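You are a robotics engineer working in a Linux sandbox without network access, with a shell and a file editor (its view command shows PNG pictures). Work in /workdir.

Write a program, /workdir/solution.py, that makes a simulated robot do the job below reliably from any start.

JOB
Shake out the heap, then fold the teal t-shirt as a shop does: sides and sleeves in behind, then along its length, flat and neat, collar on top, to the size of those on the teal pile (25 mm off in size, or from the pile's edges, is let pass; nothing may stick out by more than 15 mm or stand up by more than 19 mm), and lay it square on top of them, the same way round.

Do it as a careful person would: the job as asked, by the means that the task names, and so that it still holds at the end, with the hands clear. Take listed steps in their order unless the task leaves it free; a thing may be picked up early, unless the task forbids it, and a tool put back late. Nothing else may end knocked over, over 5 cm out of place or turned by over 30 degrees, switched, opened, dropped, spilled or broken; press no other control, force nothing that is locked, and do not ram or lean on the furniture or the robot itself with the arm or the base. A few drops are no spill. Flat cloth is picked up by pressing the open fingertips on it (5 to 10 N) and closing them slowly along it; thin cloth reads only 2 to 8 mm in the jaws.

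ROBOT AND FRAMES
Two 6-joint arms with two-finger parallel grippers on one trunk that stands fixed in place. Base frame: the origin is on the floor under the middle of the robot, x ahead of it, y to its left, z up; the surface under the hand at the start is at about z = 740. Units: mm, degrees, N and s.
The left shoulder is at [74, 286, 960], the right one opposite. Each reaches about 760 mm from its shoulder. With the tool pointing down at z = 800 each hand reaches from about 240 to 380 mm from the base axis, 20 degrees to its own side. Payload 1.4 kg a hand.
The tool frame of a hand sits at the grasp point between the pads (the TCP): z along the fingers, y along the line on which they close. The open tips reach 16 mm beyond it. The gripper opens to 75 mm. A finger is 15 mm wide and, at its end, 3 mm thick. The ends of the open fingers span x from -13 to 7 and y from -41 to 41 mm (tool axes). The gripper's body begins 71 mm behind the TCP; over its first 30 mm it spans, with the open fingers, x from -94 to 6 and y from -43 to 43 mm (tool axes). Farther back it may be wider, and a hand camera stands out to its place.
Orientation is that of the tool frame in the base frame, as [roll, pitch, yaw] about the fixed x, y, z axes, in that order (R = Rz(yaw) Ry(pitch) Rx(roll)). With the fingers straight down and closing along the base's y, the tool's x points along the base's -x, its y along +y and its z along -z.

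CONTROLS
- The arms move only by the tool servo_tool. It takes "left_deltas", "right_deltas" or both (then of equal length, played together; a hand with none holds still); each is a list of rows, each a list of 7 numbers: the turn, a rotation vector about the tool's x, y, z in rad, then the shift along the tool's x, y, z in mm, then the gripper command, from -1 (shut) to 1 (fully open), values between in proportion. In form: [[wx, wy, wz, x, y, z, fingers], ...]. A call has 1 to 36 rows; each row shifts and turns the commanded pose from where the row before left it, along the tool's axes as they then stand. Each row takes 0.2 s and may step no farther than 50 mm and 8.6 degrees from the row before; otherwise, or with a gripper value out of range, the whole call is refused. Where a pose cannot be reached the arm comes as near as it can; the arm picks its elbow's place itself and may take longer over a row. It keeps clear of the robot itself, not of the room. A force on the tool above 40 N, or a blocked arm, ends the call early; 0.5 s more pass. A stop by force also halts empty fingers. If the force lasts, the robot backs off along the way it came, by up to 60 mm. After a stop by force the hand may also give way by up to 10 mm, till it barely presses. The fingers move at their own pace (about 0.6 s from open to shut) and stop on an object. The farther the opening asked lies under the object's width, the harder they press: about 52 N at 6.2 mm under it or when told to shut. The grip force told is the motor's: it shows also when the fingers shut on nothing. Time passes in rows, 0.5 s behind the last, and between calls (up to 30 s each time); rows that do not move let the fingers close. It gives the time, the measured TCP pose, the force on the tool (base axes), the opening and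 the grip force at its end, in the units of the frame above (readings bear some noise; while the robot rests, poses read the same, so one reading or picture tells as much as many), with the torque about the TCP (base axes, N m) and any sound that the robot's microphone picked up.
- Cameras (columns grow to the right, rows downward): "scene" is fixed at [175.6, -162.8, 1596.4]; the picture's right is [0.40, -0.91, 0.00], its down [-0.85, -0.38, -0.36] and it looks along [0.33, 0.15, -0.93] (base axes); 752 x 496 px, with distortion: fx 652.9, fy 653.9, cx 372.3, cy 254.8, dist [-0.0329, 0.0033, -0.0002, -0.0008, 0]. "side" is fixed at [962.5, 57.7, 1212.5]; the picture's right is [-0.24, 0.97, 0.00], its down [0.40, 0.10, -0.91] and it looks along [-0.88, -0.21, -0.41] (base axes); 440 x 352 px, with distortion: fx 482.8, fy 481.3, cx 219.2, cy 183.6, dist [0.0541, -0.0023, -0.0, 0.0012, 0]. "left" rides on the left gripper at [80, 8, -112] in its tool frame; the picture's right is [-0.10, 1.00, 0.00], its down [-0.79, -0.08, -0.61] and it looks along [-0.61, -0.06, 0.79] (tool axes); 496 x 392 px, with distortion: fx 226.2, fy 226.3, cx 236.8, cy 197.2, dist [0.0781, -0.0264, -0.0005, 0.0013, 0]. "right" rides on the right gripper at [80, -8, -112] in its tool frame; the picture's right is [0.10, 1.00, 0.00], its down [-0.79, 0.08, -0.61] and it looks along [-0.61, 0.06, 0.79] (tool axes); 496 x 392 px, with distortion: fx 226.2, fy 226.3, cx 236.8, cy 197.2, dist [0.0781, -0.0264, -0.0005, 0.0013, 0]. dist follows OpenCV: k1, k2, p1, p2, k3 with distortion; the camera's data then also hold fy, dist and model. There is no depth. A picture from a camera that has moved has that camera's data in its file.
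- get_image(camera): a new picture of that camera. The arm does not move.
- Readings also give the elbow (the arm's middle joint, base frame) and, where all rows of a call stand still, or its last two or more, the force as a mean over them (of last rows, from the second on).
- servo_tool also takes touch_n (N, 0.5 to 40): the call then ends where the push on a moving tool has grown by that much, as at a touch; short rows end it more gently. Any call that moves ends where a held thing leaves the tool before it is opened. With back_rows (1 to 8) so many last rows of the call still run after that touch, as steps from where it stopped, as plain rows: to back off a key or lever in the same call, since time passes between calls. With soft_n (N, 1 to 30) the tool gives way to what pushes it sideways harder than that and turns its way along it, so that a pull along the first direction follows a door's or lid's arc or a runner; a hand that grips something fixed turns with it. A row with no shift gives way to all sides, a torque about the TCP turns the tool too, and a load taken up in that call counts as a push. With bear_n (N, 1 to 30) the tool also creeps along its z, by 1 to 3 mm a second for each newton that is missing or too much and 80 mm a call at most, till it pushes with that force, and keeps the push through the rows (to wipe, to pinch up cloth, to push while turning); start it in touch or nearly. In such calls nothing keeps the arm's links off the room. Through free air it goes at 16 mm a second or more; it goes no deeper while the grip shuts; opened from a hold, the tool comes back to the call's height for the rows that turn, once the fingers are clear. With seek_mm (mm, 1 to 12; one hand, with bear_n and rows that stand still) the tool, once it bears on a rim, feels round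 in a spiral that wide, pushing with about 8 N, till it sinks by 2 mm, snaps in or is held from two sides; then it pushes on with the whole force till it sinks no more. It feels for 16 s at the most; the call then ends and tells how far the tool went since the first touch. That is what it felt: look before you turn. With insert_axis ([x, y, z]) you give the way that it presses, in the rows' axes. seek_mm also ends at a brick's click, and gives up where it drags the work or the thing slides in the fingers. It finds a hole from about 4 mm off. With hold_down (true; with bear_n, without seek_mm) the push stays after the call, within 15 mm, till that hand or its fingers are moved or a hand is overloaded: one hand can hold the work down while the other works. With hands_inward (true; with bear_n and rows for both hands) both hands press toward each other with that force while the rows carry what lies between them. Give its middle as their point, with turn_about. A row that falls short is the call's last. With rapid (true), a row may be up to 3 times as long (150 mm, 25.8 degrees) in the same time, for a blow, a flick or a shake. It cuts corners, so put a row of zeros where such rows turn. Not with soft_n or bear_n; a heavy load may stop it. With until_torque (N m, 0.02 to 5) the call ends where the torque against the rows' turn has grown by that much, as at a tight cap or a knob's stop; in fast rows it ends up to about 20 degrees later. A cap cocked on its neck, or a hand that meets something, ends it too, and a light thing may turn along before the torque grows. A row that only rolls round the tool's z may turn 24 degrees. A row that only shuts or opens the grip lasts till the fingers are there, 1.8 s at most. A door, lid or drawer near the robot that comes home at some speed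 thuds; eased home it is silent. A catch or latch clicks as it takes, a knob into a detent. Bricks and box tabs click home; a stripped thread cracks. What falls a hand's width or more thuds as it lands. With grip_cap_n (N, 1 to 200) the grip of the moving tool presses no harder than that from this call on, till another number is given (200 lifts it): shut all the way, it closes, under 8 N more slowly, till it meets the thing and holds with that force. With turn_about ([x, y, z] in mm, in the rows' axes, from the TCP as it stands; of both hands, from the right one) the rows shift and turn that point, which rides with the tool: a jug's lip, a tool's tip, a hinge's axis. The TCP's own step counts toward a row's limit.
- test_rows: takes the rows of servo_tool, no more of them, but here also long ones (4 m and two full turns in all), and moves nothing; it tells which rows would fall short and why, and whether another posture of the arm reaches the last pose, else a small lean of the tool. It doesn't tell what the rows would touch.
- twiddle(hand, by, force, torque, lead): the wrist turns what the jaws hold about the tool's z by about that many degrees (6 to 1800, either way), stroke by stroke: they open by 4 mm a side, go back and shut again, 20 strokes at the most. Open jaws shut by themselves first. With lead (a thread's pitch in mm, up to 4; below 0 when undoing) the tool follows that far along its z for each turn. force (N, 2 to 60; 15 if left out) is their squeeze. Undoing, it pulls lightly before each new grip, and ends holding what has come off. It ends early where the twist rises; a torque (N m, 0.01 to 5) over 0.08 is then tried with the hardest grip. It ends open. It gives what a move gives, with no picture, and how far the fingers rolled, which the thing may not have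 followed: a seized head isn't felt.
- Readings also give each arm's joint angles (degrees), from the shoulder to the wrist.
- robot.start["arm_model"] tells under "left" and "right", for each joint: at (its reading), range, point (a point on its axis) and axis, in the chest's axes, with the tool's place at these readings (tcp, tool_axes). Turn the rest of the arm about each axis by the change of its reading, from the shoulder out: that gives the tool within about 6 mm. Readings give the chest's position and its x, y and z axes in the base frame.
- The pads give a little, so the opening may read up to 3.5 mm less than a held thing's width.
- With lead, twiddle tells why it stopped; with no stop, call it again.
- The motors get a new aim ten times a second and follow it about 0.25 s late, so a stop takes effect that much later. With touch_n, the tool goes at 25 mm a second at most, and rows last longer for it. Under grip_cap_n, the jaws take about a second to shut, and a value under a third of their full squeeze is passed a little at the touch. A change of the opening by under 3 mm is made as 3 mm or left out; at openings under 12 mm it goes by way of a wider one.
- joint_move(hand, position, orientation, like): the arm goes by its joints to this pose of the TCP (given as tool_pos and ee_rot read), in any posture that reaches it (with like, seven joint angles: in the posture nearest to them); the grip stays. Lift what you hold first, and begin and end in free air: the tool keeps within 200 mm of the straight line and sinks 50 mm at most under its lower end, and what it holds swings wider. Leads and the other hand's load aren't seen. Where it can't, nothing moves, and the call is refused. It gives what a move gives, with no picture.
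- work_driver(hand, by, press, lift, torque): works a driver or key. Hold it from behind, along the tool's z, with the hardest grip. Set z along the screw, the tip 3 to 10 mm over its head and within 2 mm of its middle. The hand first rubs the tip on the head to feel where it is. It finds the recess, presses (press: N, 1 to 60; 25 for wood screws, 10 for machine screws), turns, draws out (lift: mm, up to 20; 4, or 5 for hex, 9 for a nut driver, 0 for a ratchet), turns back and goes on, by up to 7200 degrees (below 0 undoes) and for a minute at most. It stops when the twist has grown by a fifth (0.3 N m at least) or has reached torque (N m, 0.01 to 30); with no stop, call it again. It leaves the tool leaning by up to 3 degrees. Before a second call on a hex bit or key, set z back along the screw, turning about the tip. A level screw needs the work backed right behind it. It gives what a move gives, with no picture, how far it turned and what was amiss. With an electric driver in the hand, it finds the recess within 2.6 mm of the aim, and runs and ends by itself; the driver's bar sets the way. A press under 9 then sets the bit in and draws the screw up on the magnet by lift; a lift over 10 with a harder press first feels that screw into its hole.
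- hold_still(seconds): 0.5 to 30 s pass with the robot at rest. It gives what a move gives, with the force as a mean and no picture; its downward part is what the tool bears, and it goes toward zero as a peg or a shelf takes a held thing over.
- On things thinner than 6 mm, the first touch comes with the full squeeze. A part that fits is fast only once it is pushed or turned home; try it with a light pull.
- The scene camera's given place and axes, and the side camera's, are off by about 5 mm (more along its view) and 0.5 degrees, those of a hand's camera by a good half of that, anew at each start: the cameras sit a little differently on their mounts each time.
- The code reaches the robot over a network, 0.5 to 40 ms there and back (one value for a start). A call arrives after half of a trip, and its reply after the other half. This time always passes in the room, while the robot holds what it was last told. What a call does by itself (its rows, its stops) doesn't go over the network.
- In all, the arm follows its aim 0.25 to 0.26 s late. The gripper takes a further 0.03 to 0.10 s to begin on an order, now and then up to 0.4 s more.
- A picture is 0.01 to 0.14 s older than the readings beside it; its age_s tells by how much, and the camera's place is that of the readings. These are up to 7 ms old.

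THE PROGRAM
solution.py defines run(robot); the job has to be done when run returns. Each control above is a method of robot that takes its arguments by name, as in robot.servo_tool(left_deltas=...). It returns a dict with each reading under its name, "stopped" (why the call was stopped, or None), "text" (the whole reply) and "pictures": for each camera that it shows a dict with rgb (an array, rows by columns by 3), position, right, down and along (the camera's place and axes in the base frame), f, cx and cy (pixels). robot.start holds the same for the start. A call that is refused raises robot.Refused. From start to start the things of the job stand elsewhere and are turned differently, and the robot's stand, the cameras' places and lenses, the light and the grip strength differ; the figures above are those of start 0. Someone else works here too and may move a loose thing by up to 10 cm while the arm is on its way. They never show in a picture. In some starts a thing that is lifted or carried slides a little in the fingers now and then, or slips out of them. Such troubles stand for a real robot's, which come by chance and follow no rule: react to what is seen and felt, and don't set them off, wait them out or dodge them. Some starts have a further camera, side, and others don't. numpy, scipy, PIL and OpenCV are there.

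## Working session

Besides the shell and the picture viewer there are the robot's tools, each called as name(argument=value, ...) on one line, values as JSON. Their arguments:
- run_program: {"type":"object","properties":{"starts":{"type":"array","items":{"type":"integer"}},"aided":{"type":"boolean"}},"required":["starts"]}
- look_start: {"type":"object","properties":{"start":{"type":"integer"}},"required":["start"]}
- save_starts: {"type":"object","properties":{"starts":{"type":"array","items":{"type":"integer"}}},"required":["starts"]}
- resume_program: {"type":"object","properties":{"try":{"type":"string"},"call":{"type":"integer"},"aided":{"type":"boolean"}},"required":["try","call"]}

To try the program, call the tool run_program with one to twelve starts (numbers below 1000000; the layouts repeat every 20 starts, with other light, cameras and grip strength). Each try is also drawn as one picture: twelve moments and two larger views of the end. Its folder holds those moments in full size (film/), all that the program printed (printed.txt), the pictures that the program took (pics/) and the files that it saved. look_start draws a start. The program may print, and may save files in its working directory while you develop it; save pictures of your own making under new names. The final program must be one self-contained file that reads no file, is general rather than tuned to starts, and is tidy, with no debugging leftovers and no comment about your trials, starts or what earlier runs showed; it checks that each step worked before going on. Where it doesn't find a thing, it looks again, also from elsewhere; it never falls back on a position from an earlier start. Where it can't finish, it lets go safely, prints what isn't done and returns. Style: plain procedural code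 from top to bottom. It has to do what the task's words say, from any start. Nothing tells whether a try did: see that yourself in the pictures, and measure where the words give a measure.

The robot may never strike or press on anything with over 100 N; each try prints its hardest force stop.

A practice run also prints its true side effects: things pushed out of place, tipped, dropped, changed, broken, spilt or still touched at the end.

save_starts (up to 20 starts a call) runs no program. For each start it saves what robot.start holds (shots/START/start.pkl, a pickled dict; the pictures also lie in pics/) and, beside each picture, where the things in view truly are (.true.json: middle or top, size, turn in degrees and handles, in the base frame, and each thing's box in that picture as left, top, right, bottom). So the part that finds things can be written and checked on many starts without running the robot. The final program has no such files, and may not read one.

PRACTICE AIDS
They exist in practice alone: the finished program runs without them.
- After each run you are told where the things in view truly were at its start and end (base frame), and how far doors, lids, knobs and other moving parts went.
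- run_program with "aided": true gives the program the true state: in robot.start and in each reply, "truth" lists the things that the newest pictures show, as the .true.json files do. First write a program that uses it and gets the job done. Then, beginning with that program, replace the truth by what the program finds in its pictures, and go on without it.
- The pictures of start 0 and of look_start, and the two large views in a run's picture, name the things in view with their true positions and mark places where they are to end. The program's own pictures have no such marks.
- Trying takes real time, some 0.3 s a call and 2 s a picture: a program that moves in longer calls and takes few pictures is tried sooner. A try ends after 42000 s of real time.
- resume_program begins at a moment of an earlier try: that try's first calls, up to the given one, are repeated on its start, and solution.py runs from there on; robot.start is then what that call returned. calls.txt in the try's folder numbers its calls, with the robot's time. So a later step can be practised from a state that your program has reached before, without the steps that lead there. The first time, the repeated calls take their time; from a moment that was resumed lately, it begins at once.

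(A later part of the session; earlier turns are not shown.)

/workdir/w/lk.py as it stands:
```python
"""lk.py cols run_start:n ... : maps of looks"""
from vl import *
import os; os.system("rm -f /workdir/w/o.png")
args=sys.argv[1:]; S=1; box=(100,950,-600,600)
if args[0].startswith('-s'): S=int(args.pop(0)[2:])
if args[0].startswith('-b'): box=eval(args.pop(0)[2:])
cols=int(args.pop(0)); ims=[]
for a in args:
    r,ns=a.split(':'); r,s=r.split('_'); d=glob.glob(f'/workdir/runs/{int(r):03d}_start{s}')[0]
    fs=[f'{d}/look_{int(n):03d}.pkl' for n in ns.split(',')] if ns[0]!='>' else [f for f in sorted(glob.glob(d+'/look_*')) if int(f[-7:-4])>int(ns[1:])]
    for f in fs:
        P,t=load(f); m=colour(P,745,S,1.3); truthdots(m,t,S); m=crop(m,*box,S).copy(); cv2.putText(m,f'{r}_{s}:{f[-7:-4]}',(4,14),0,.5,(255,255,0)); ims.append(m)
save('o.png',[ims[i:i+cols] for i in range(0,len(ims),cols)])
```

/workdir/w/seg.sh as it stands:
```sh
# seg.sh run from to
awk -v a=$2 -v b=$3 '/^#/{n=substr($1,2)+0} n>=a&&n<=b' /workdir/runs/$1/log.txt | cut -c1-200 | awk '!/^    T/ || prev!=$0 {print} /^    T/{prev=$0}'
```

```bash
cd /workdir; sh w/seg.sh 088_start211 147 196 | cut -c1-190; echo ------; sh w/seg.sh 088_start220 24 34 | cut -c1-260; echo ...; sh w/seg.sh 088_start220 140 194 | cut -c1-190
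```

```text
#147 3r 203.1s 8R  |l 337,261,1110 e3,-1,-1 F1,-0,2 w41.4 |r 337,-299,1113 e0,1,2 F3,-0,2 w41.3
MARK fold_second_side 147 20:54:38
    T [[643, 293, 755], [758, 273, 746], [640, -259, 745], [705, -204, 756]] neck [657, -367, 742] open 0.55 top 774.0
    board [428.0, -586.0, 744.0] -5.0 [ 426.3 -588.6   -4.9]
MARK late 147 20:54:38
    board [428.0, -586.0, 744.0] -5.0 [ 426.3 -588.6   -4.9]
#148 6r 205.5s 9R  |l 468,167,1033 e-3,-2,-1 F-2,-0,-0 w0.0 |r 351,-114,1103 e-1,1,3 F0,0,1 w0.0
#151 6r 209.2s 15R  |l 371,90,1200 e2,-1,-5 F-0,-1,-1 w0.0 |r 441,-520,1090 e-4,1,3 F-2,0,-2 w0.0
#154 2r 211.5s 8R  |l 335,261,1110 e1,-1,-1 F1,0,2 w0.0 |r 337,-302,1111 e0,-2,-0 F1,-2,2 w0.0
#155 1r 212.2s 0  |l 335,261,1110 e1,-0,-1 F2,0,2 w0.0 |r 337,-302,1111 e0,-2,-0 F0,-0,2 w0.0
#156 1r 212.9s 0  |l 335,262,1110 e1,0,-1 F0,-2,2 w0.0 |r 337,-302,1111 e0,-2,-0 F0,-0,2 w0.0
LOOK 156
widths [290.0, 288.0, 289.0]
swing [803.2 259.1 -45.9] 0
#157 2r 214.7s 5R  |r 566,-192,845 e-2,-1,5 F1,-0,1 w30.0
#158 2r 215.6s 2  |r 568,-191,795 e1,-0,7 F1,0,1 w30.0
#159 9r 216.7s 3  |r 571,-191,762 e4,-0,15 F-1,-0,4 w30.0
#160 42r 219.5s 11  |r 389,-12,762 e18,-0,16 F-1,-3,6 w30.0
#161 14r 220.2s 1  |r 376,-6,763 e25,6,17 F4,0,6 w30.0
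#162 15r 221.2s 2  |r 378,-6,766 e2,0,3 F-4,-3,1 w30.0
#163 11r 222.7s 5  |r 378,-7,933 e1,-1,-10 F-2,-2,-1 w30.0
#164 2r 224.4s 6R  |r 340,-298,1110 e3,2,-1 F-1,1,-1 w30.0
MARK swing_round 164 20:56:36
    T [[716, 321, 755], [804, 240, 746], [399, -111, 745], [482, -104, 756]] neck [347, -204, 742] open 0.56 top 774.0
    board [428.0, -586.0, 744.0] -5.0 [ 426.3 -588.6   -4.9]
#165 3r 226.7s 9R  |l 468,167,1034 e-3,-2,1 F-2,-0,-0 w0.0 |r 350,-114,1101 e-2,1,1 F-1,-0,1 w0.0
#168 4r 230.3s 15R  |l 371,88,1200 e1,-2,-5 F0,-1,1 w0.0 |r 441,-521,1090 e-3,-0,3 F-3,1,-1 w0.0
#171 3r 232.6s 8R  |l 335,261,1112 e1,-0,1 F1,-1,2 w0.0 |r 337,-302,1112 e-0,-2,1 F1,-1,2 w0.0
#172 1r 233.4s 0  |l 334,261,1111 e0,-0,-0 F1,-1,2 w0.0 |r 336,-301,1112 e-0,-1,1 F1,-1,0 w0.0
#173 1r 234.1s 0  |l 334,261,1111 e0,-0,-0 F0,1,1 w0.0 |r 336,-301,1111 e-0,-1,-0 F1,0,1 w0.0
LOOK 173
end [776.6 290.9 -40.7] 0.7294117647058823
lane 121.0 {'left': -646.0, 'right': -643.0} [775.4 291.9 -39.7] [765.1 300.  -37.2] 290.0
#174 4r 236.4s 8R  |l 263,-122,832 e-5,-4,6 F0,-1,0 w44.8 |r 468,-282,825 e4,-4,3 F-3,-0,1 w45.5
#175 7r 237.5s 2  |l 265,-121,780 e-2,-3,6 F-1,-0,1 w44.8 |r 468,-281,775 e4,-3,5 F-2,-1,2 w45.5
#176 23r 238.8s 4  |l 274,-129,766 e8,-19,25 F-1,-1,10 w44.7 |r 467,-280,757 e10,-3,17 F-0,-1,9 w45.4
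#177 19r 239.7s 1  |l 280,-128,766 e13,-18,26 F1,1,7 w1.4 |r 477,-276,758 e21,0,18 F1,-0,9 w3.4
#178 37r 241.4s 5  |l 329,-76,806 e0,-5,-2 F1,-2,0 w1.4 |r 518,-229,807 e-0,-1,2 F-5,-0,1 w2.9
    T [[717, 321, 755], [804, 239, 746], [403, -116, 746], [485, -107, 757]] neck [395, -177, 772] open 0.51 top 812.0
#181 114r 244.2s 10  |l 477,104,809 e-1,-3,3 F-2,1,-0 w1.3 |r 670,-48,809 e-1,-3,2 F4,1,-0 w2.9
    T [[717, 321, 755], [804, 239, 746], [522, 26, 766], [537, -43, 768]] neck [554, 9, 800] open 0.39 top 830.0
#184 79r 245.6s 3  |l 490,104,762 e11,-2,21 F-4,2,8 w1.3 |r 680,-42,768 e9,3,25 F-6,-2,4 w2.9
    T [[717, 321, 755], [804, 239, 746], [527, 29, 761], [544, -40, 767]] neck [569, 23, 785] open 0.38 top 795.0
#187 147r 250.6s 21  |l 335,117,768 e21,-22,19 F-2,-2,7 w1.4 |r 343,-90,766 e38,16,22 F3,-2,7 w2.9
    T [[640, 111, 755], [642, -8, 746], [287, 36, 759], [246, -23, 771]] neck [310, 15, 784] open 0.36 top 804.0
#190 25r 251.5s 2  |l 338,116,773 e3,-1,5 F-1,-0,2 w0.0 |r 346,-89,770 e4,1,5 F-2,-2,2 w2.9
    T [[640, 111, 755], [642, -8, 746], [285, 38, 758], [246, -22, 770]] neck [309, 18, 782] open 0.36 top 806.0
fold_length: the left hand has lost the cloth
#191 20r 252.5s 1  |l 339,116,772 e4,-0,4 F-0,2,2 w41.7
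#192 38r 254.0s 5  |l 336,116,952 e0,1,-5 F-0,1,-1 w41.7
    T [[640, 111, 755], [640, -8, 746], [275, 39, 757], [242, -24, 770]] neck [301, 19, 777] open 0.37 top 805.0
#193 85r 255.9s 7R  |l 333,262,1114 e-2,0,2 F-2,1,-2 w41.7
#194 34r 257.0s 1  |r 348,-88,771 e5,2,5 F-1,-0,1 w40.9
#195 40r 258.6s 5  |r 341,-91,946 e-2,-3,-7 F-0,1,-1 w41.0
#196 6r 260.6s 7R  |r 337,-299,1108 e0,1,-3 F-2,1,-3 w41.0
------
#24 2r 19.2s 4R  |l 335,262,1107 e0,0,-4 F-2,1,-2 w0.0 |r 338,-298,1109 e1,2,-3 F0,-0,-1 w0.0
CALSHARE 1.0240174672489082
CAL {'table': array([ 552.9, -418.8,  -14.5]), 'board': array([ 360.4, -515.5,  -13.7])} {'left': array([-0. , -0.4, -0.1,  0.7,  0.3, -2.4, -0.8, -0.1, -0.5,  0.1, -0. , -0. , -0.5,  0.1,  4.4]), 'ri
[445. 240.   0.]
MARK cal 24 20:25:13
    T [[482, -252, 744], [482, -144, 742], [599, -268, 752], [422, -211, 741]] neck [556, -61, 745] open 0.12 top 884.0
    board [362.0, -517.0, 744.0] -14.0 [ 360.4 -515.5  -13.7]
board [ 360.4 -515.5  -13.7] goal [ 315. -649.    0.]
#25 9r 29.6s 4R  |r 427,-342,824 e0,-0,3 F-2,-1,1 w0.0
#26 1r 30.6s 2  |r 429,-342,772 e2,1,3 F0,-0,0 w0.0
#27 1r 31.7s 3  |r 429,-342,756 e3,1,10 F0,-0,4 w0.0
#28 3r 33.8s 13 stopped in row 8 (right hand): the force on the tool passed its limit at 40 N (the readings are from after the stop); the commanded pose is now the measured one |r 415,-385,757 e93,107
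make_room: stopped in row 8 (right hand): the force on the tool passed its limit at 40 N (the readings are from after the stop); the commanded pose is now the measured one
#29 1r 35.0s 1  |l 335,262,1107 e0,1,-4 F0,-0,-0 w41.2
#30 2r 35.7s 1  |l 335,262,1136 e1,0,-5 F-1,1,-3 w41.2
#31 2r 36.6s 1  |r 412,-397,762 e-3,-11,5 F-2,-2,3 w40.7
#32 3r 38.1s 5  |r 418,-387,944 e-2,-1,-7 F-2,0,-2 w41.0
#33 1r 39.0s 2  |l 334,262,1107 e-0,0,-4 F2,-0,2 w41.2
#34 1r 39.8s 0  |l 334,261,1108 e-1,-0,-4 F-1,-0,-3 w41.2 |r 418,-387,944 e-2,-0,-7 F0,-0,-1 w41.0
...
#140 1r 182.2s 0  |l 337,261,1111 e3,-0,0 F1,-0,1 w40.7 |r 337,-299,1111 e0,1,-1 F-1,-1,-1 w41.4
MARK take_one_side 140 20:48:30
    T [[481, 268, 742], [775, 222, 746], [653, -279, 756], [382, -215, 741]] neck [679, -395, 742] open 0.75 top 777.0
    board [309.0, -638.0, 744.0] -11.0 [ 307.7 -636.   -10.6]
#141 5r 184.6s 9R  |l 468,170,1037 e-3,1,3 F-2,-0,-0 w0.0 |r 351,-112,1102 e-1,3,2 F-1,-0,-0 w0.0
#144 9r 188.2s 15R  |l 372,88,1200 e2,-3,-5 F1,-0,-1 w0.0 |r 443,-519,1088 e-1,2,0 F-1,0,-2 w0.0
#147 3r 190.5s 8R  |l 335,263,1112 e0,1,1 F1,-1,1 w0.0 |r 337,-301,1112 e-0,-1,1 F0,-1,-0 w0.0
#148 1r 191.2s 0  |l 334,262,1110 e0,1,-1 F2,-1,0 w0.0 |r 337,-301,1112 e-0,-1,1 F1,-1,1 w0.0
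#149 1r 191.9s 0  |l 334,262,1110 e0,1,-1 F1,-0,1 w0.0 |r 337,-301,1112 e0,-1,1 F0,0,0 w0.0
LOOK 149
inspect [701.9 268.9  -1.5] 0.9183673469387754 [718.7 260.4  -2.6] 0.8444444444444444
print 0.0
fold [(145.0, -100), (140.0, -500)] slack [-15.9 -20.4] [701.9 268.9  -1.1]
#150 5r 194.5s 7R  |l 484,252,829 e3,1,5 F-3,0,1 w41.4 |r 364,-206,825 e1,2,3 F1,0,1 w41.7
#151 6r 195.4s 2  |l 484,251,778 e4,1,6 F-2,1,1 w41.4 |r 364,-207,773 e2,2,3 F-0,0,2 w41.7
#152 17r 196.7s 4  |l 482,252,757 e10,1,16 F3,-1,6 w41.4 |r 368,-208,757 e10,3,14 F-1,1,10 w41.6
#153 11r 197.4s 1  |l 482,252,756 e12,1,20 F1,-2,10 w41.3 |r 368,-208,757 e10,3,14 F-2,1,10 w41.6
#154 19r 198.6s 1  |l 494,250,756 e24,-1,21 F1,-1,7 w2.7 |r 379,-205,757 e21,6,14 F1,-0,8 w2.2
strip [687.2 271.2  -1.8] [687.2 271.2  -3.1]
#155 15r 199.5s 2  |l 496,257,764 e1,-0,3 F-3,-1,0 w2.5 |r 373,-202,765 e4,-2,5 F-2,-2,0 w2.2
    T [[495, 265, 749], [774, 222, 746], [653, -279, 756], [381, -216, 741]] neck [678, -395, 742] open 0.74 top 777.0
#156 38r 202.5s 12  |r 482,-165,814 e1,0,3 F-4,-3,-0 w2.2
    T [[495, 265, 749], [774, 222, 746], [653, -278, 756], [477, -177, 788]] neck [678, -395, 742] open 0.7 top 811.0
#159 57r 206.0s 14  |l 599,252,777 e-1,0,4 F-5,0,1 w2.5 |r 670,-212,778 e-2,5,5 F-6,-3,1 w2.2
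    T [[599, 262, 761], [775, 222, 746], [652, -279, 754], [671, -225, 756]] neck [678, -395, 742] open 0.57 top 782.0
#160 24r 207.5s 1  |l 599,252,777 e-1,1,3 F-1,-0,0 w41.4 |r 669,-211,777 e-4,6,3 F-1,-0,-0 w41.3
#161 31r 210.3s 10  |l 643,251,943 e0,1,-10 F-1,1,-1 w41.4 |r 696,-218,938 e-1,-1,-12 F-1,0,-0 w41.3
#162 5r 212.5s 8R  |l 337,262,1112 e2,1,1 F1,-1,2 w41.4 |r 339,-299,1112 e2,1,1 F2,0,3 w41.3
MARK fold_second_side 162 20:52:43
    T [[614, 261, 749], [775, 222, 746], [652, -279, 754], [687, -217, 757]] neck [678, -395, 742] open 0.57 top 777.0
    board [309.0, -638.0, 744.0] -11.0 [ 307.7 -636.   -10.6]
MARK late 162 20:52:43
    board [309.0, -638.0, 744.0] -11.0 [ 307.7 -636.   -10.6]
#163 5r 214.8s 9R  |l 469,170,1034 e-2,1,1 F0,-1,-0 w0.0 |r 351,-115,1099 e0,-0,-0 F-1,-1,-1 w0.0
#166 6r 218.5s 15R  |l 371,88,1200 e1,-2,-5 F-1,1,-3 w0.0 |r 442,-520,1089 e-2,1,2 F-4,1,-2 w0.0
#169 4r 220.8s 8R  |l 335,263,1112 e1,2,1 F0,0,1 w0.0 |r 338,-301,1112 e1,-1,1 F1,0,-1 w0.0
#170 1r 221.5s 0  |l 335,262,1110 e1,1,-1 F1,-0,2 w0.0 |r 338,-300,1112 e1,-0,1 F2,-0,1 w0.0
#171 1r 222.2s 0  |l 335,262,1110 e1,1,-1 F1,0,2 w0.0 |r 338,-301,1110 e1,-1,-1 F1,1,2 w0.0
LOOK 171
widths [295.5, 293.5, 306.0]
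swing [816.  222.5 -50.1] 0
#172 4r 224.0s 5R  |r 574,-222,841 e1,-3,5 F1,1,1 w30.0
#173 1r 224.9s 2  |r 574,-222,790 e2,-2,7 F0,0,1 w30.0
#174 13r 226.1s 3  |r 575,-222,759 e4,-2,18 F-1,-1,7 w30.0
#175 45r 229.1s 12  |r 385,-24,761 e18,0,18 F-0,-2,6 w30.0
#176 12r 229.8s 1  |r 372,-18,761 e25,7,18 F4,-0,9 w30.0
#177 16r 230.7s 2  |r 374,-19,764 e2,-1,3 F-3,-3,1 w30.0
#178 16r 232.3s 5  |r 374,-20,932 e0,-3,-9 F-2,-2,-2 w30.0
#179 4r 234.1s 5R  |r 338,-299,1112 e1,1,1 F-1,1,-1 w30.0
MARK swing_round 179 20:54:55
    T [[704, 286, 697], [813, 186, 746], [398, -114, 754], [462, -89, 755]] neck [343, -215, 742] open 0.55 top 777.0
    board [309.0, -638.0, 744.0] -11.0 [ 307.7 -636.   -10.6]
#180 5r 236.4s 9R  |l 470,167,1034 e-1,-2,-0 F-4,-1,-1 w0.0 |r 350,-114,1102 e-2,1,2 F1,0,0 w0.0
#183 6r 240.0s 15R  |l 369,90,1203 e-1,0,-2 F0,2,-2 w0.0 |r 443,-521,1090 e-1,-1,3 F-3,1,-2 w0.0
#186 3r 242.2s 8R  |l 336,261,1112 e2,-0,0 F2,-1,2 w0.0 |r 337,-301,1110 e0,-1,-1 F2,-0,2 w0.0
#187 2r 242.9s 0  |l 335,262,1111 e1,0,-0 F1,-0,1 w0.0 |r 337,-301,1111 e0,-1,-0 F1,-0,0 w0.0
#188 1r 243.6s 0  |l 335,262,1111 e1,0,-0 F1,-1,2 w0.0 |r 337,-302,1111 e0,-2,-1 F1,0,0 w0.0
LOOK 188
end [802.2 250.3 -44.2] 0.5411764705882353
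fold_length: an edge of the shirt is not where it should be
#189 2r 244.8s 1  |l 334,261,1111 e0,-0,-0 F2,1,2 w41.2
#190 3r 246.1s 4R  |l 334,269,1137 e0,1,-2 F-1,-1,-1 w41.2
#191 2r 247.2s 1  |r 338,-301,1110 e1,-1,-1 F1,0,-1 w41.2
#192 1r 248.0s 1  |r 337,-299,1138 e1,1,-2 F-1,1,-3 w41.2
#193 3r 249.5s 5R  |l 335,261,1111 e1,-0,-0 F0,0,2 w41.2
#194 2r 250.4s 2  |r 336,-299,1114 e-1,1,3 F1,1,1 w41.2
MARK make_room 194 20:55:28
    board [309.0, -638.0, 744.0] -11.0 [ 307.7 -636.   -10.6]
```

```bash
cd /workdir/w; python3 lk.py -s2 -b150,950,-480,420 3 88_211:135,156,173 88_220:149,171,188; ls ../runs/088_start211
```

```text
cal.pkl
calls.txt
film
film.png
log.txt
look_011.pkl
look_039.pkl
look_048.pkl
look_062.pkl
look_084.pkl
look_109.pkl
look_135.pkl
look_156.pkl
look_173.pkl
pics
printed.txt
snap_097_side.png
snap_105_side.png
snap_118_side.png
snap_121_side.png
snap_142_side.png
snap_143_scene.png
snap_179_side.png
snap_180_scene.png
snap_182_side.png
snap_183_scene.png
snap_185_side.png
snap_186_scene.png
snap_188_side.png
snap_189_scene.png
solution.py
st
```

View /workdir/w/o.png

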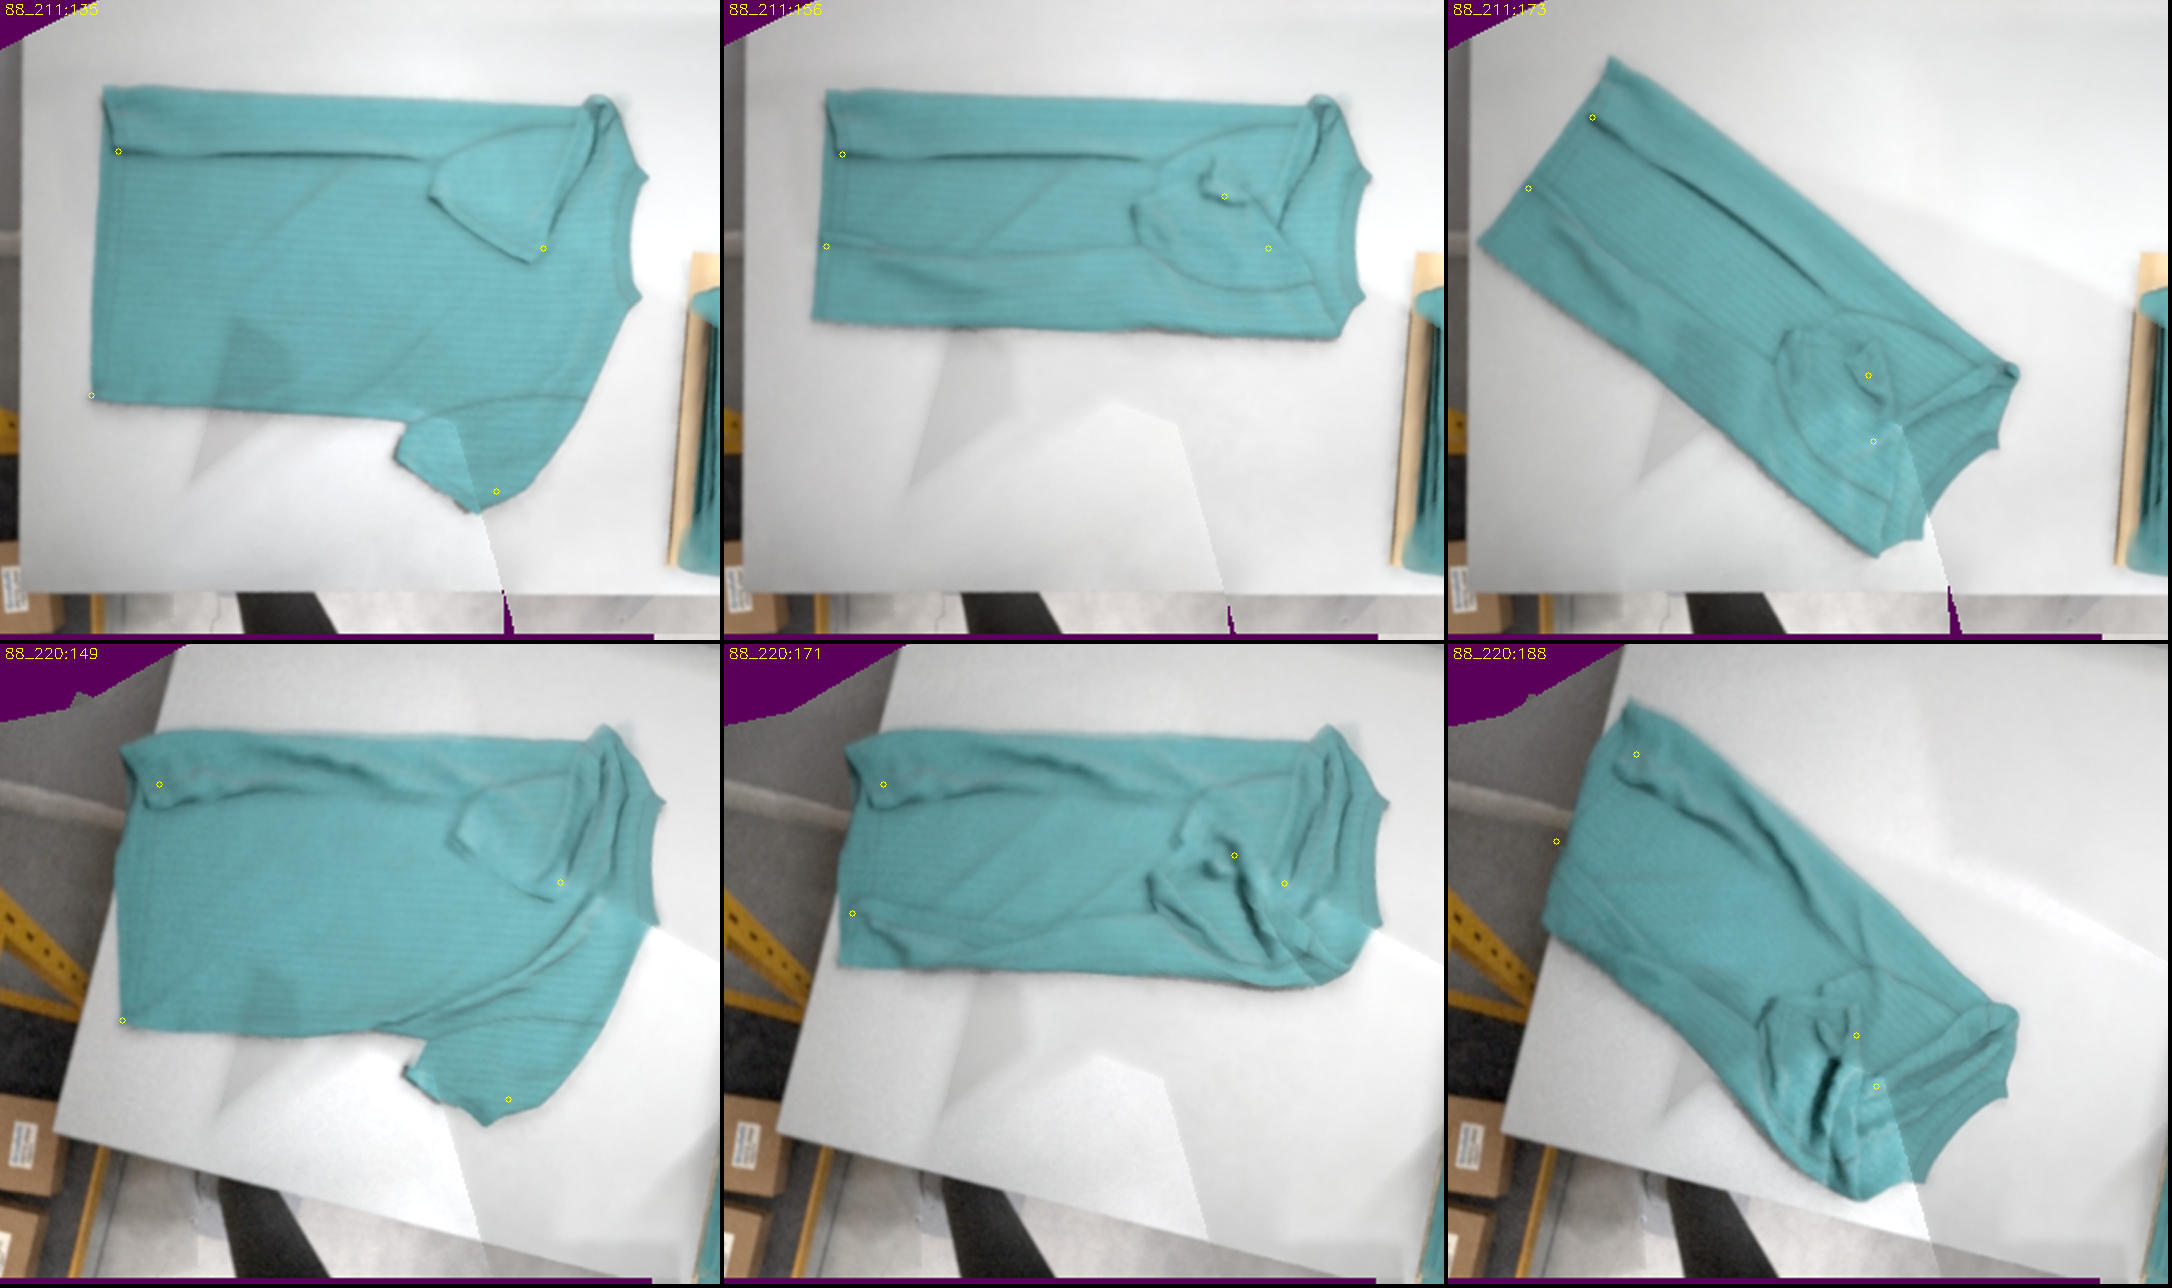

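```bash
cd /workdir; for f in runs/0[78]*/log.txt; do if grep -q "^lane" $f; then echo $f; grep -A5 "^lane" $f | grep -v "^--" | sed -n '1p;4,6p' | cut -c1-150; fi; done | tail -62; cat w/tr.py; cd w; python3 tr.py 088_start211 174 178
```

```text
runs/070_start46/log.txt
lane 112.75 {'left': -648.5, 'right': -637.5} [769.9 291.7 -15.3] [676.7 291.1  -2.2] 250.5
    rest(fold_first_side)
    ~~~~^^^^^^^^^^^^^^^^^
  File "solution.py", line 10, in rest
runs/077_start130/log.txt
lane 129.5 {'left': -648.0, 'right': -638.5} [825.9 240.  -48.6] [772.5 265.4 -39.7] 260.5
#157 12r 223.9s 3  |l 254,-101,766 e3,-9,25 F-1,-1,12 w45.2 |r 438,-284,756 e8,-2,14 F2,-1,9 w45.4
#158 7r 224.7s 1  |l 254,-101,766 e2,-7,21 F-1,0,8 w45.2 |r 438,-284,756 e7,-3,13 F2,-0,9 w45.4
#159 17r 226.2s 1  |l 261,-102,767 e9,-8,22 F0,-0,9 w0.0 |r 431,-287,756 e1,-5,13 F0,-1,4 w1.5
runs/080_start156/log.txt
lane 119.5 {'left': -634.0, 'right': -642.0} [767.6 285.7 -37.8] [749.3 292.8 -34.6] 279.5
#157 12r 223.4s 3  |l 288,-150,767 e9,-16,25 F-1,-1,9 w44.8 |r 479,-289,761 e9,-3,16 F1,-1,8 w45.2
#158 61r 228.9s 1  |l 292,-149,767 e13,-16,25 F-0,1,5 w2.0 |r 487,-287,763 e18,-1,17 F-0,0,6 w4.3
#159 21r 230.6s 5  |l 332,-102,808 e1,-3,-2 F2,-4,-1 w2.0 |r 527,-238,814 e-2,-2,4 F-2,-0,0 w4.0
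runs/083_start165/log.txt
lane 123.5 {'left': -646.5, 'right': -640.5} [724.8 277.5 -32.5] [712.5 268.3 -30.8] 289.5
#157 1r 218.9s 1R  |l 264,-216,843 e3,-0,12 F1,-3,0 w44.9 |r 496,-325,833 e4,-2,12 F2,0,1 w44.9
#158 5r 219.8s 2  |l 265,-218,786 e3,-2,9 F0,-2,0 w44.9 |r 497,-324,781 e6,-2,12 F-0,-0,1 w44.9
#159 13r 220.9s 3  |l 263,-219,775 e7,-12,35 F-1,-2,10 w44.9 |r 494,-324,756 e12,-3,18 F1,0,8 w44.7
runs/083_start177/log.txt
lane 120.0 {'left': -639.0, 'right': -646.0} [786.7 288.2 -41. ] [766.2 293.5 -37.6] 275.5
#160 17r 221.8s 3  |l 281,-114,763 e5,-11,24 F-0,-1,9 w45.2 |r 462,-273,759 e10,-3,19 F2,-2,9 w45.2
#161 25r 223.3s 1  |l 286,-116,764 e10,-13,24 F0,-0,7 w1.6 |r 471,-270,760 e19,1,20 F1,-0,7 w2.2
#162 19r 224.9s 5  |l 331,-67,808 e2,-5,1 F1,-3,-1 w1.6 |r 518,-222,810 e-0,-0,7 F-5,0,-0 w2.2
runs/084_start180/log.txt
lane 120.25 {'left': -641.0, 'right': -646.0} [754.6 247.8 -38.3] [759.4 243.6 -37.9] 277.0
#160 14r 225.4s 3  |l 271,-177,766 e10,-17,32 F0,-1,10 w44.7 |r 456,-331,756 e8,-2,16 F0,-0,5 w45.1
#161 11r 226.1s 1  |l 271,-177,766 e9,-15,29 F-0,1,9 w44.7 |r 456,-331,756 e11,-2,21 F2,-0,10 w45.1
#162 74r 231.7s 1  |l 275,-177,766 e13,-15,29 F1,1,8 w2.0 |r 466,-329,756 e20,-0,21 F1,1,6 w5.7
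runs/084_start199/log.txt
lane 119.0 {'left': -648.5, 'right': -641.5} [757.2 278.1 -38.1] [752.1 281.9 -36.6] 273.0
#174 14r 247.3s 3  |l 268,-154,762 e3,-11,25 F0,-1,10 w44.5 |r 466,-294,759 e9,-3,15 F-0,-1,6 w45.1
#175 12r 248.1s 1  |l 268,-154,762 e3,-10,24 F-1,-2,8 w44.5 |r 466,-294,758 e13,-3,21 F1,0,9 w45.1
#176 26r 249.6s 1  |l 274,-153,762 e9,-10,25 F1,0,6 w1.9 |r 476,-292,759 e23,-1,22 F0,0,8 w3.4
runs/085_start203/log.txt
lane 117.75 {'left': -644.5, 'right': -649.0} [776.7 284.7 -40.4] [768.2 291.4 -37.9] 275.5
#158 13r 227.6s 3  |l 274,-124,766 e11,-16,29 F-1,-0,9 w44.6 |r 455,-286,757 e11,-4,16 F1,-1,7 w44.6
#159 10r 228.4s 1  |l 274,-125,766 e12,-17,29 F-1,-1,9 w44.6 |r 455,-286,756 e13,-4,20 F0,-0,9 w44.6
#160 18r 229.7s 1  |l 279,-125,767 e16,-17,30 F0,1,8 w2.2 |r 463,-282,757 e21,-0,20 F0,0,7 w4.0
runs/085_start213/log.txt
lane 112.25 {'left': -643.5, 'right': -659.0} [768.  300.9 -39.4] [760.8 306.4 -37.4] 288.5
#292 13r 419.5s 3  |l 286,-119,763 e9,-16,27 F-1,-2,9 w45.4 |r 447,-277,758 e9,-4,15 F1,0,7 w45.0
#293 74r 425.1s 1  |l 291,-118,763 e14,-15,27 F1,-1,5 w2.2 |r 453,-275,758 e15,-2,15 F0,0,5 w4.0
#294 25r 426.6s 5  |l 338,-67,805 e2,-2,2 F2,-3,1 w1.8 |r 502,-214,815 e-3,-2,7 F-4,-2,-0 w4.0
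runs/088_start211/log.txt
lane 121.0 {'left': -646.0, 'right': -643.0} [775.4 291.9 -39.7] [765.1 300.  -37.2] 290.0
#176 23r 238.8s 4  |l 274,-129,766 e8,-19,25 F-1,-1,10 w44.7 |r 467,-280,757 e10,-3,17 F-0,-1,9 w45.4
#177 19r 239.7s 1  |l 280,-128,766 e13,-18,26 F1,1,7 w1.4 |r 477,-276,758 e21,0,18 F1,-0,9 w3.4
#178 37r 241.4s 5  |l 329,-76,806 e0,-5,-2 F1,-2,0 w1.4 |r 518,-229,807 e-0,-1,2 F-5,-0,1 w2.9
"""tr.py run from to : tips and true corners per call"""
from vl import *
r,a,b=sys.argv[1],int(sys.argv[2]),int(sys.argv[3]); fs=sorted(glob.glob(f'/workdir/runs/{r}/st/*.pkl'),key=lambda f:int(f.split('/')[-1][:-4]))
SS=[pickle.load(open(f,'rb')) for f in fs]; g=lambda v:'('+','.join('%.0f'%x for x in v)+')'
for S,N in zip(SS,SS[1:]):
    if a<=S['n']<=b:
        errors.update(S['errors']); aim.update(S['aim']); readings.update(N['readings']); t=S['truth']['teal t-shirt']
        print(S['n'],*[g(tip_of(h,True))+'w%.0f'%readings[h+'_grip_width'] for h in HANDS],'C',*map(g,t['corners']),'N',g(t['neck']),'top',t['top_z'],'P',g(S['truth']['pile']['centre'][:2]))
174 (271,-125,816)w45 (468,-277,813)w46 C (648,384,750) (258,-110,752) (485,-287,762) (872,217,753) N (347,-204,742) top 774.0 P (422,-578)
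175 (273,-124,764)w45 (468,-276,762)w46 C (648,384,750) (258,-110,752) (486,-289,753) (872,217,753) N (346,-204,742) top 770.0 P (422,-578)
176 (282,-133,750)w45 (467,-275,745)w45 C (648,384,750) (268,-125,742) (478,-289,743) (872,217,752) N (347,-208,742) top 770.0 P (422,-578)
177 (288,-132,750)w1 (478,-271,745)w3 C (650,385,750) (266,-131,747) (487,-289,750) (872,215,752) N (354,-218,742) top 770.0 P (422,-578)
178 (337,-79,790)w1 (517,-225,794)w3 C (650,385,750) (322,-135,769) (529,-243,784) (872,215,751) N (395,-177,772) top 812.0 P (422,-578)
```

```bash
cd /workdir; sh w/seg.sh 088_start220 96 140 | cut -c1-170; cd w; ls ../runs/088_start220; python3 lk.py -s2 -b150,950,-560,420 3 88_220:97,124,149 88_211:84,109,135
```

```text
#96 17r 118.3s 4R  |r 401,-251,1039 e-3,-0,-1 F-2,-1,-3 w0.0
    T [[702, 266, 832], [460, -51, 746], [733, -485, 749], [349, 6, 743]] neck [485, -330, 742] open 0.56 top 842.0
PEEK 97
sleeve [958.7 120.3 -47. ] 0.9801980198019802
#98 17r 119.6s 1  |l 714,270,831 e-2,-4,6 F-8,1,0 w40.9
#99 7r 121.0s 4  |l 713,273,936 e-3,-1,-13 F-3,-0,-3 w40.9
#100 3r 122.9s 7R  |l 339,264,1113 e5,2,2 F1,1,2 w40.9 |r 338,-299,1113 e1,1,2 F1,0,2 w0.0
#101 1r 123.6s 0  |l 339,264,1113 e4,2,2 F0,-0,1 w40.9 |r 338,-300,1113 e2,0,2 F0,0,1 w0.0
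neck [962.  113.5 -47.2] 1.0 [ 1.4 -5.5]
#102 3r 126.0s 8R  |l 378,-140,833 e-2,-8,10 F-2,4,1 w51.0 |r 628,-416,825 e-0,5,6 F0,-1,1 w50.5
#103 1r 126.9s 2  |l 380,-138,781 e-1,-6,10 F1,-1,0 w51.0 |r 630,-420,774 e2,1,7 F-1,0,0 w50.5
#104 15r 128.2s 4  |l 384,-139,763 e8,-18,29 F-1,-2,9 w50.8 |r 633,-424,759 e16,-4,31 F3,2,6 w50.5
#105 11r 128.9s 1  |l 384,-139,763 e8,-17,27 F-2,2,9 w50.8 |r 633,-424,758 e21,-5,40 F0,2,8 w50.4
#106 85r 134.4s 1  |l 389,-137,763 e13,-15,28 F-0,-0,7 w2.2 |r 632,-426,757 e20,-7,39 F-2,0,7 w4.3
MARK take_shoulders 106 20:38:37
    T [[687, 292, 737], [454, -60, 746], [721, -490, 749], [341, -10, 744]] neck [499, -339, 742] open 0.56 top 767.0
    board [309.0, -638.0, 744.0] -11.0 [ 307.7 -636.   -10.6]
#107 63r 138.7s 18R  |l 439,184,1429 e1,-7,-6 F-2,2,-2 w2.2 |r 441,-166,1419 e-1,2,-5 F-2,-2,-4 w3.6
    T [[506, 234, 836], [450, -186, 842], [481, -203, 1264], [417, 233, 1310]] neck [422, -28, 1361] open 0.12 top 1443.0
#108 10r 139.6s 1  |l 444,204,1426 e5,-8,-8 F2,-2,4 w2.2 |r 445,-182,1416 e2,6,-7 F-0,2,-2 w3.8
#109 8r 140.3s 1  |l 445,216,1425 e6,-14,-10 F-0,-2,-1 w2.2 |r 447,-194,1418 e5,12,-5 F1,4,2 w3.6
#110 9r 141.1s 1  |l 446,224,1424 e7,-17,-11 F-0,-3,0 w2.2 |r 451,-201,1415 e8,18,-9 F2,5,3 w3.6
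shoulders 428.61095719163404
#111 30r 143.5s 8R  |l 452,222,1415 e13,-19,-20 F0,-4,-1 w2.2 |r 456,-206,1412 e14,14,-12 F1,4,3 w3.6
    T [[582, 194, 830], [549, -160, 837], [494, -201, 1247], [421, 269, 1296]] neck [445, -28, 1387] open 0.16 top 1431.0
lay 290 645 428.61095719163404
lay 800 250 428.61095719163404
#113 19r 145.4s 5  |l 279,218,1388 e1,-10,-4 F0,-0,-3 w2.2 |r 284,-200,1383 e4,9,-2 F2,1,-5 w3.6
    T [[309, 204, 787], [282, -178, 792], [354, -191, 1217], [278, 263, 1265]] neck [265, -25, 1355] open 0.14 top 1398.0
#114 37r 148.2s 11R  |l 783,216,992 e-4,-14,-3 F-8,1,-1 w2.2 |r 783,-197,985 e-6,18,-0 F-8,-0,-1 w3.5
    T [[432, 230, 743], [407, -159, 742], [848, -188, 813], [785, 259, 864]] neck [771, -22, 958] open 0.55 top 999.0
#115 27r 150.0s 5  |l 741,65,860 e-1,-4,4 F-5,2,0 w2.2 |r 760,-328,888 e-3,5,-11 F-4,0,-0 w3.5
    T [[442, 233, 744], [407, -159, 742], [823, -281, 749], [736, 146, 767]] neck [740, -167, 834] open 0.53 top 900.0
#116 19r 151.4s 1  |l 741,64,861 e-1,-5,5 F0,-0,-0 w41.2
#117 16r 152.5s 3  |l 742,70,932 e-1,0,-15 F-3,1,-1 w41.2
    T [[444, 233, 745], [407, -159, 742], [823, -281, 749], [735, 127, 769]] neck [717, -197, 797] open 0.53 top 900.0
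#118 33r 155.2s 10R  |l 334,256,1115 e-1,-5,4 F-1,2,-0 w41.2
#119 8r 156.0s 0  |l 334,261,1112 e-0,-1,0 F1,-1,1 w41.2 |r 761,-328,889 e-3,5,-10 F1,-0,-1 w3.5
#121 22r 157.8s 6R  |l 128,-65,1002 e2,0,3 F0,-0,-0 w0.0
    T [[444, 233, 745], [407, -159, 742], [823, -281, 749], [735, 127, 769]] neck [717, -197, 798] open 0.53 top 900.0
#123 15r 159.2s 4R  |l 321,-80,1010 e1,2,2 F-0,0,-0 w0.0
PEEK 124
corner [ 409.4 -182.5] [ 388.8 -108.8] -204.30547859581702
#125 15r 160.5s 3R  |l 410,-114,833 e4,-5,11 F0,0,1 w50.8
#126 12r 161.4s 2  |l 408,-112,783 e3,-4,12 F-0,-0,1 w50.8
#127 17r 162.7s 4  |l 408,-111,763 e10,-12,30 F2,-2,9 w50.8
    T [[444, 233, 745], [408, -160, 742], [823, -281, 749], [735, 127, 769]] neck [717, -197, 798] open 0.53 top 900.0
#128 29r 164.8s 1  |l 411,-112,763 e13,-13,29 F-0,0,6 w4.9
#129 44r 168.0s 12R  |l 441,195,1323 e0,-6,-6 F1,-2,3 w4.8 |r 448,-363,1316 e3,1,-6 F-1,2,-3 w3.4
    T [[513, 235, 965], [460, 189, 1276], [402, -276, 1159], [483, -257, 817]] neck [522, -342, 1181] open 0.14 top 1337.0
#130 8r 168.7s 1  |l 443,212,1318 e3,-11,-11 F0,-3,-0 w4.8 |r 447,-380,1314 e3,5,-7 F1,1,-0 w3.4
#131 14r 169.7s 1  |l 443,221,1317 e2,-19,-12 F1,-5,2 w4.8 |r 440,-388,1323 e-3,14,2 F-1,3,-0 w3.4
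side 607.0705309008192
#132 32r 171.8s 8R  |l 452,217,1310 e11,-22,-20 F0,-3,-2 w4.8 |r 448,-392,1311 e5,10,-10 F1,1,1 w3.4
    T [[441, 240, 953], [467, 209, 1264], [412, -290, 1163], [383, -251, 879]] neck [503, -398, 1159] open 0.15 top 1324.0
lay 290 540 607.0705309008192
lay 795 45 607.0705309008192
#134 22r 173.5s 5  |l 281,214,1285 e2,-15,-4 F-0,-3,0 w4.8 |r 281,-388,1285 e0,5,3 F1,4,-1 w3.4
    T [[288, 240, 923], [300, 207, 1239], [225, -296, 1141], [274, -253, 780]] neck [321, -397, 1130] open 0.13 top 1299.0
#135 45r 176.5s 11R  |l 782,217,795 e-1,-14,3 F-8,0,2 w4.8 |r 787,-379,788 e3,12,4 F-1,1,1 w3.4
    T [[481, 267, 743], [783, 218, 760], [651, -288, 754], [381, -215, 741]] neck [677, -397, 743] open 0.71 top 808.0
#137 12r 177.4s 1  |l 782,227,797 e-0,-4,5 F-1,-0,2 w40.7 |r 788,-388,791 e4,3,7 F4,-1,-1 w41.4
#138 11r 178.8s 4  |l 782,230,933 e-1,-1,-13 F4,-1,-0 w40.7 |r 785,-388,921 e0,3,-18 F5,-1,-1 w41.4
#139 6r 181.5s 11R  |l 338,261,1111 e4,-1,0 F-0,-1,0 w40.7 |r 338,-301,1111 e1,-1,-0 F0,1,0 w41.4
#140 1r 182.2s 0  |l 337,261,1111 e3,-0,0 F1,-0,1 w40.7 |r 337,-299,1111 e0,1,-1 F-1,-1,-1 w41.4
MARK take_one_side 140 20:48:30
    T [[481, 268, 742], [775, 222, 746], [653, -279, 756], [382, -215, 741]] neck [679, -395, 742] open 0.75 top 777.0
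    board [309.0, -638.0, 744.0] -11.0 [ 307.7 -636.   -10.6]
cal.pkl
calls.txt
film
film.png
log.txt
look_011.pkl
look_051.pkl
look_060.pkl
look_074.pkl
look_097.pkl
look_124.pkl
look_149.pkl
look_171.pkl
look_188.pkl
look_203.pkl
look_217.pkl
look_237.pkl
pics
printed.txt
snap_112_side.png
snap_120_side.png
snap_133_side.png
snap_136_side.png
snap_157_side.png
snap_158_scene.png
solution.py
st
```

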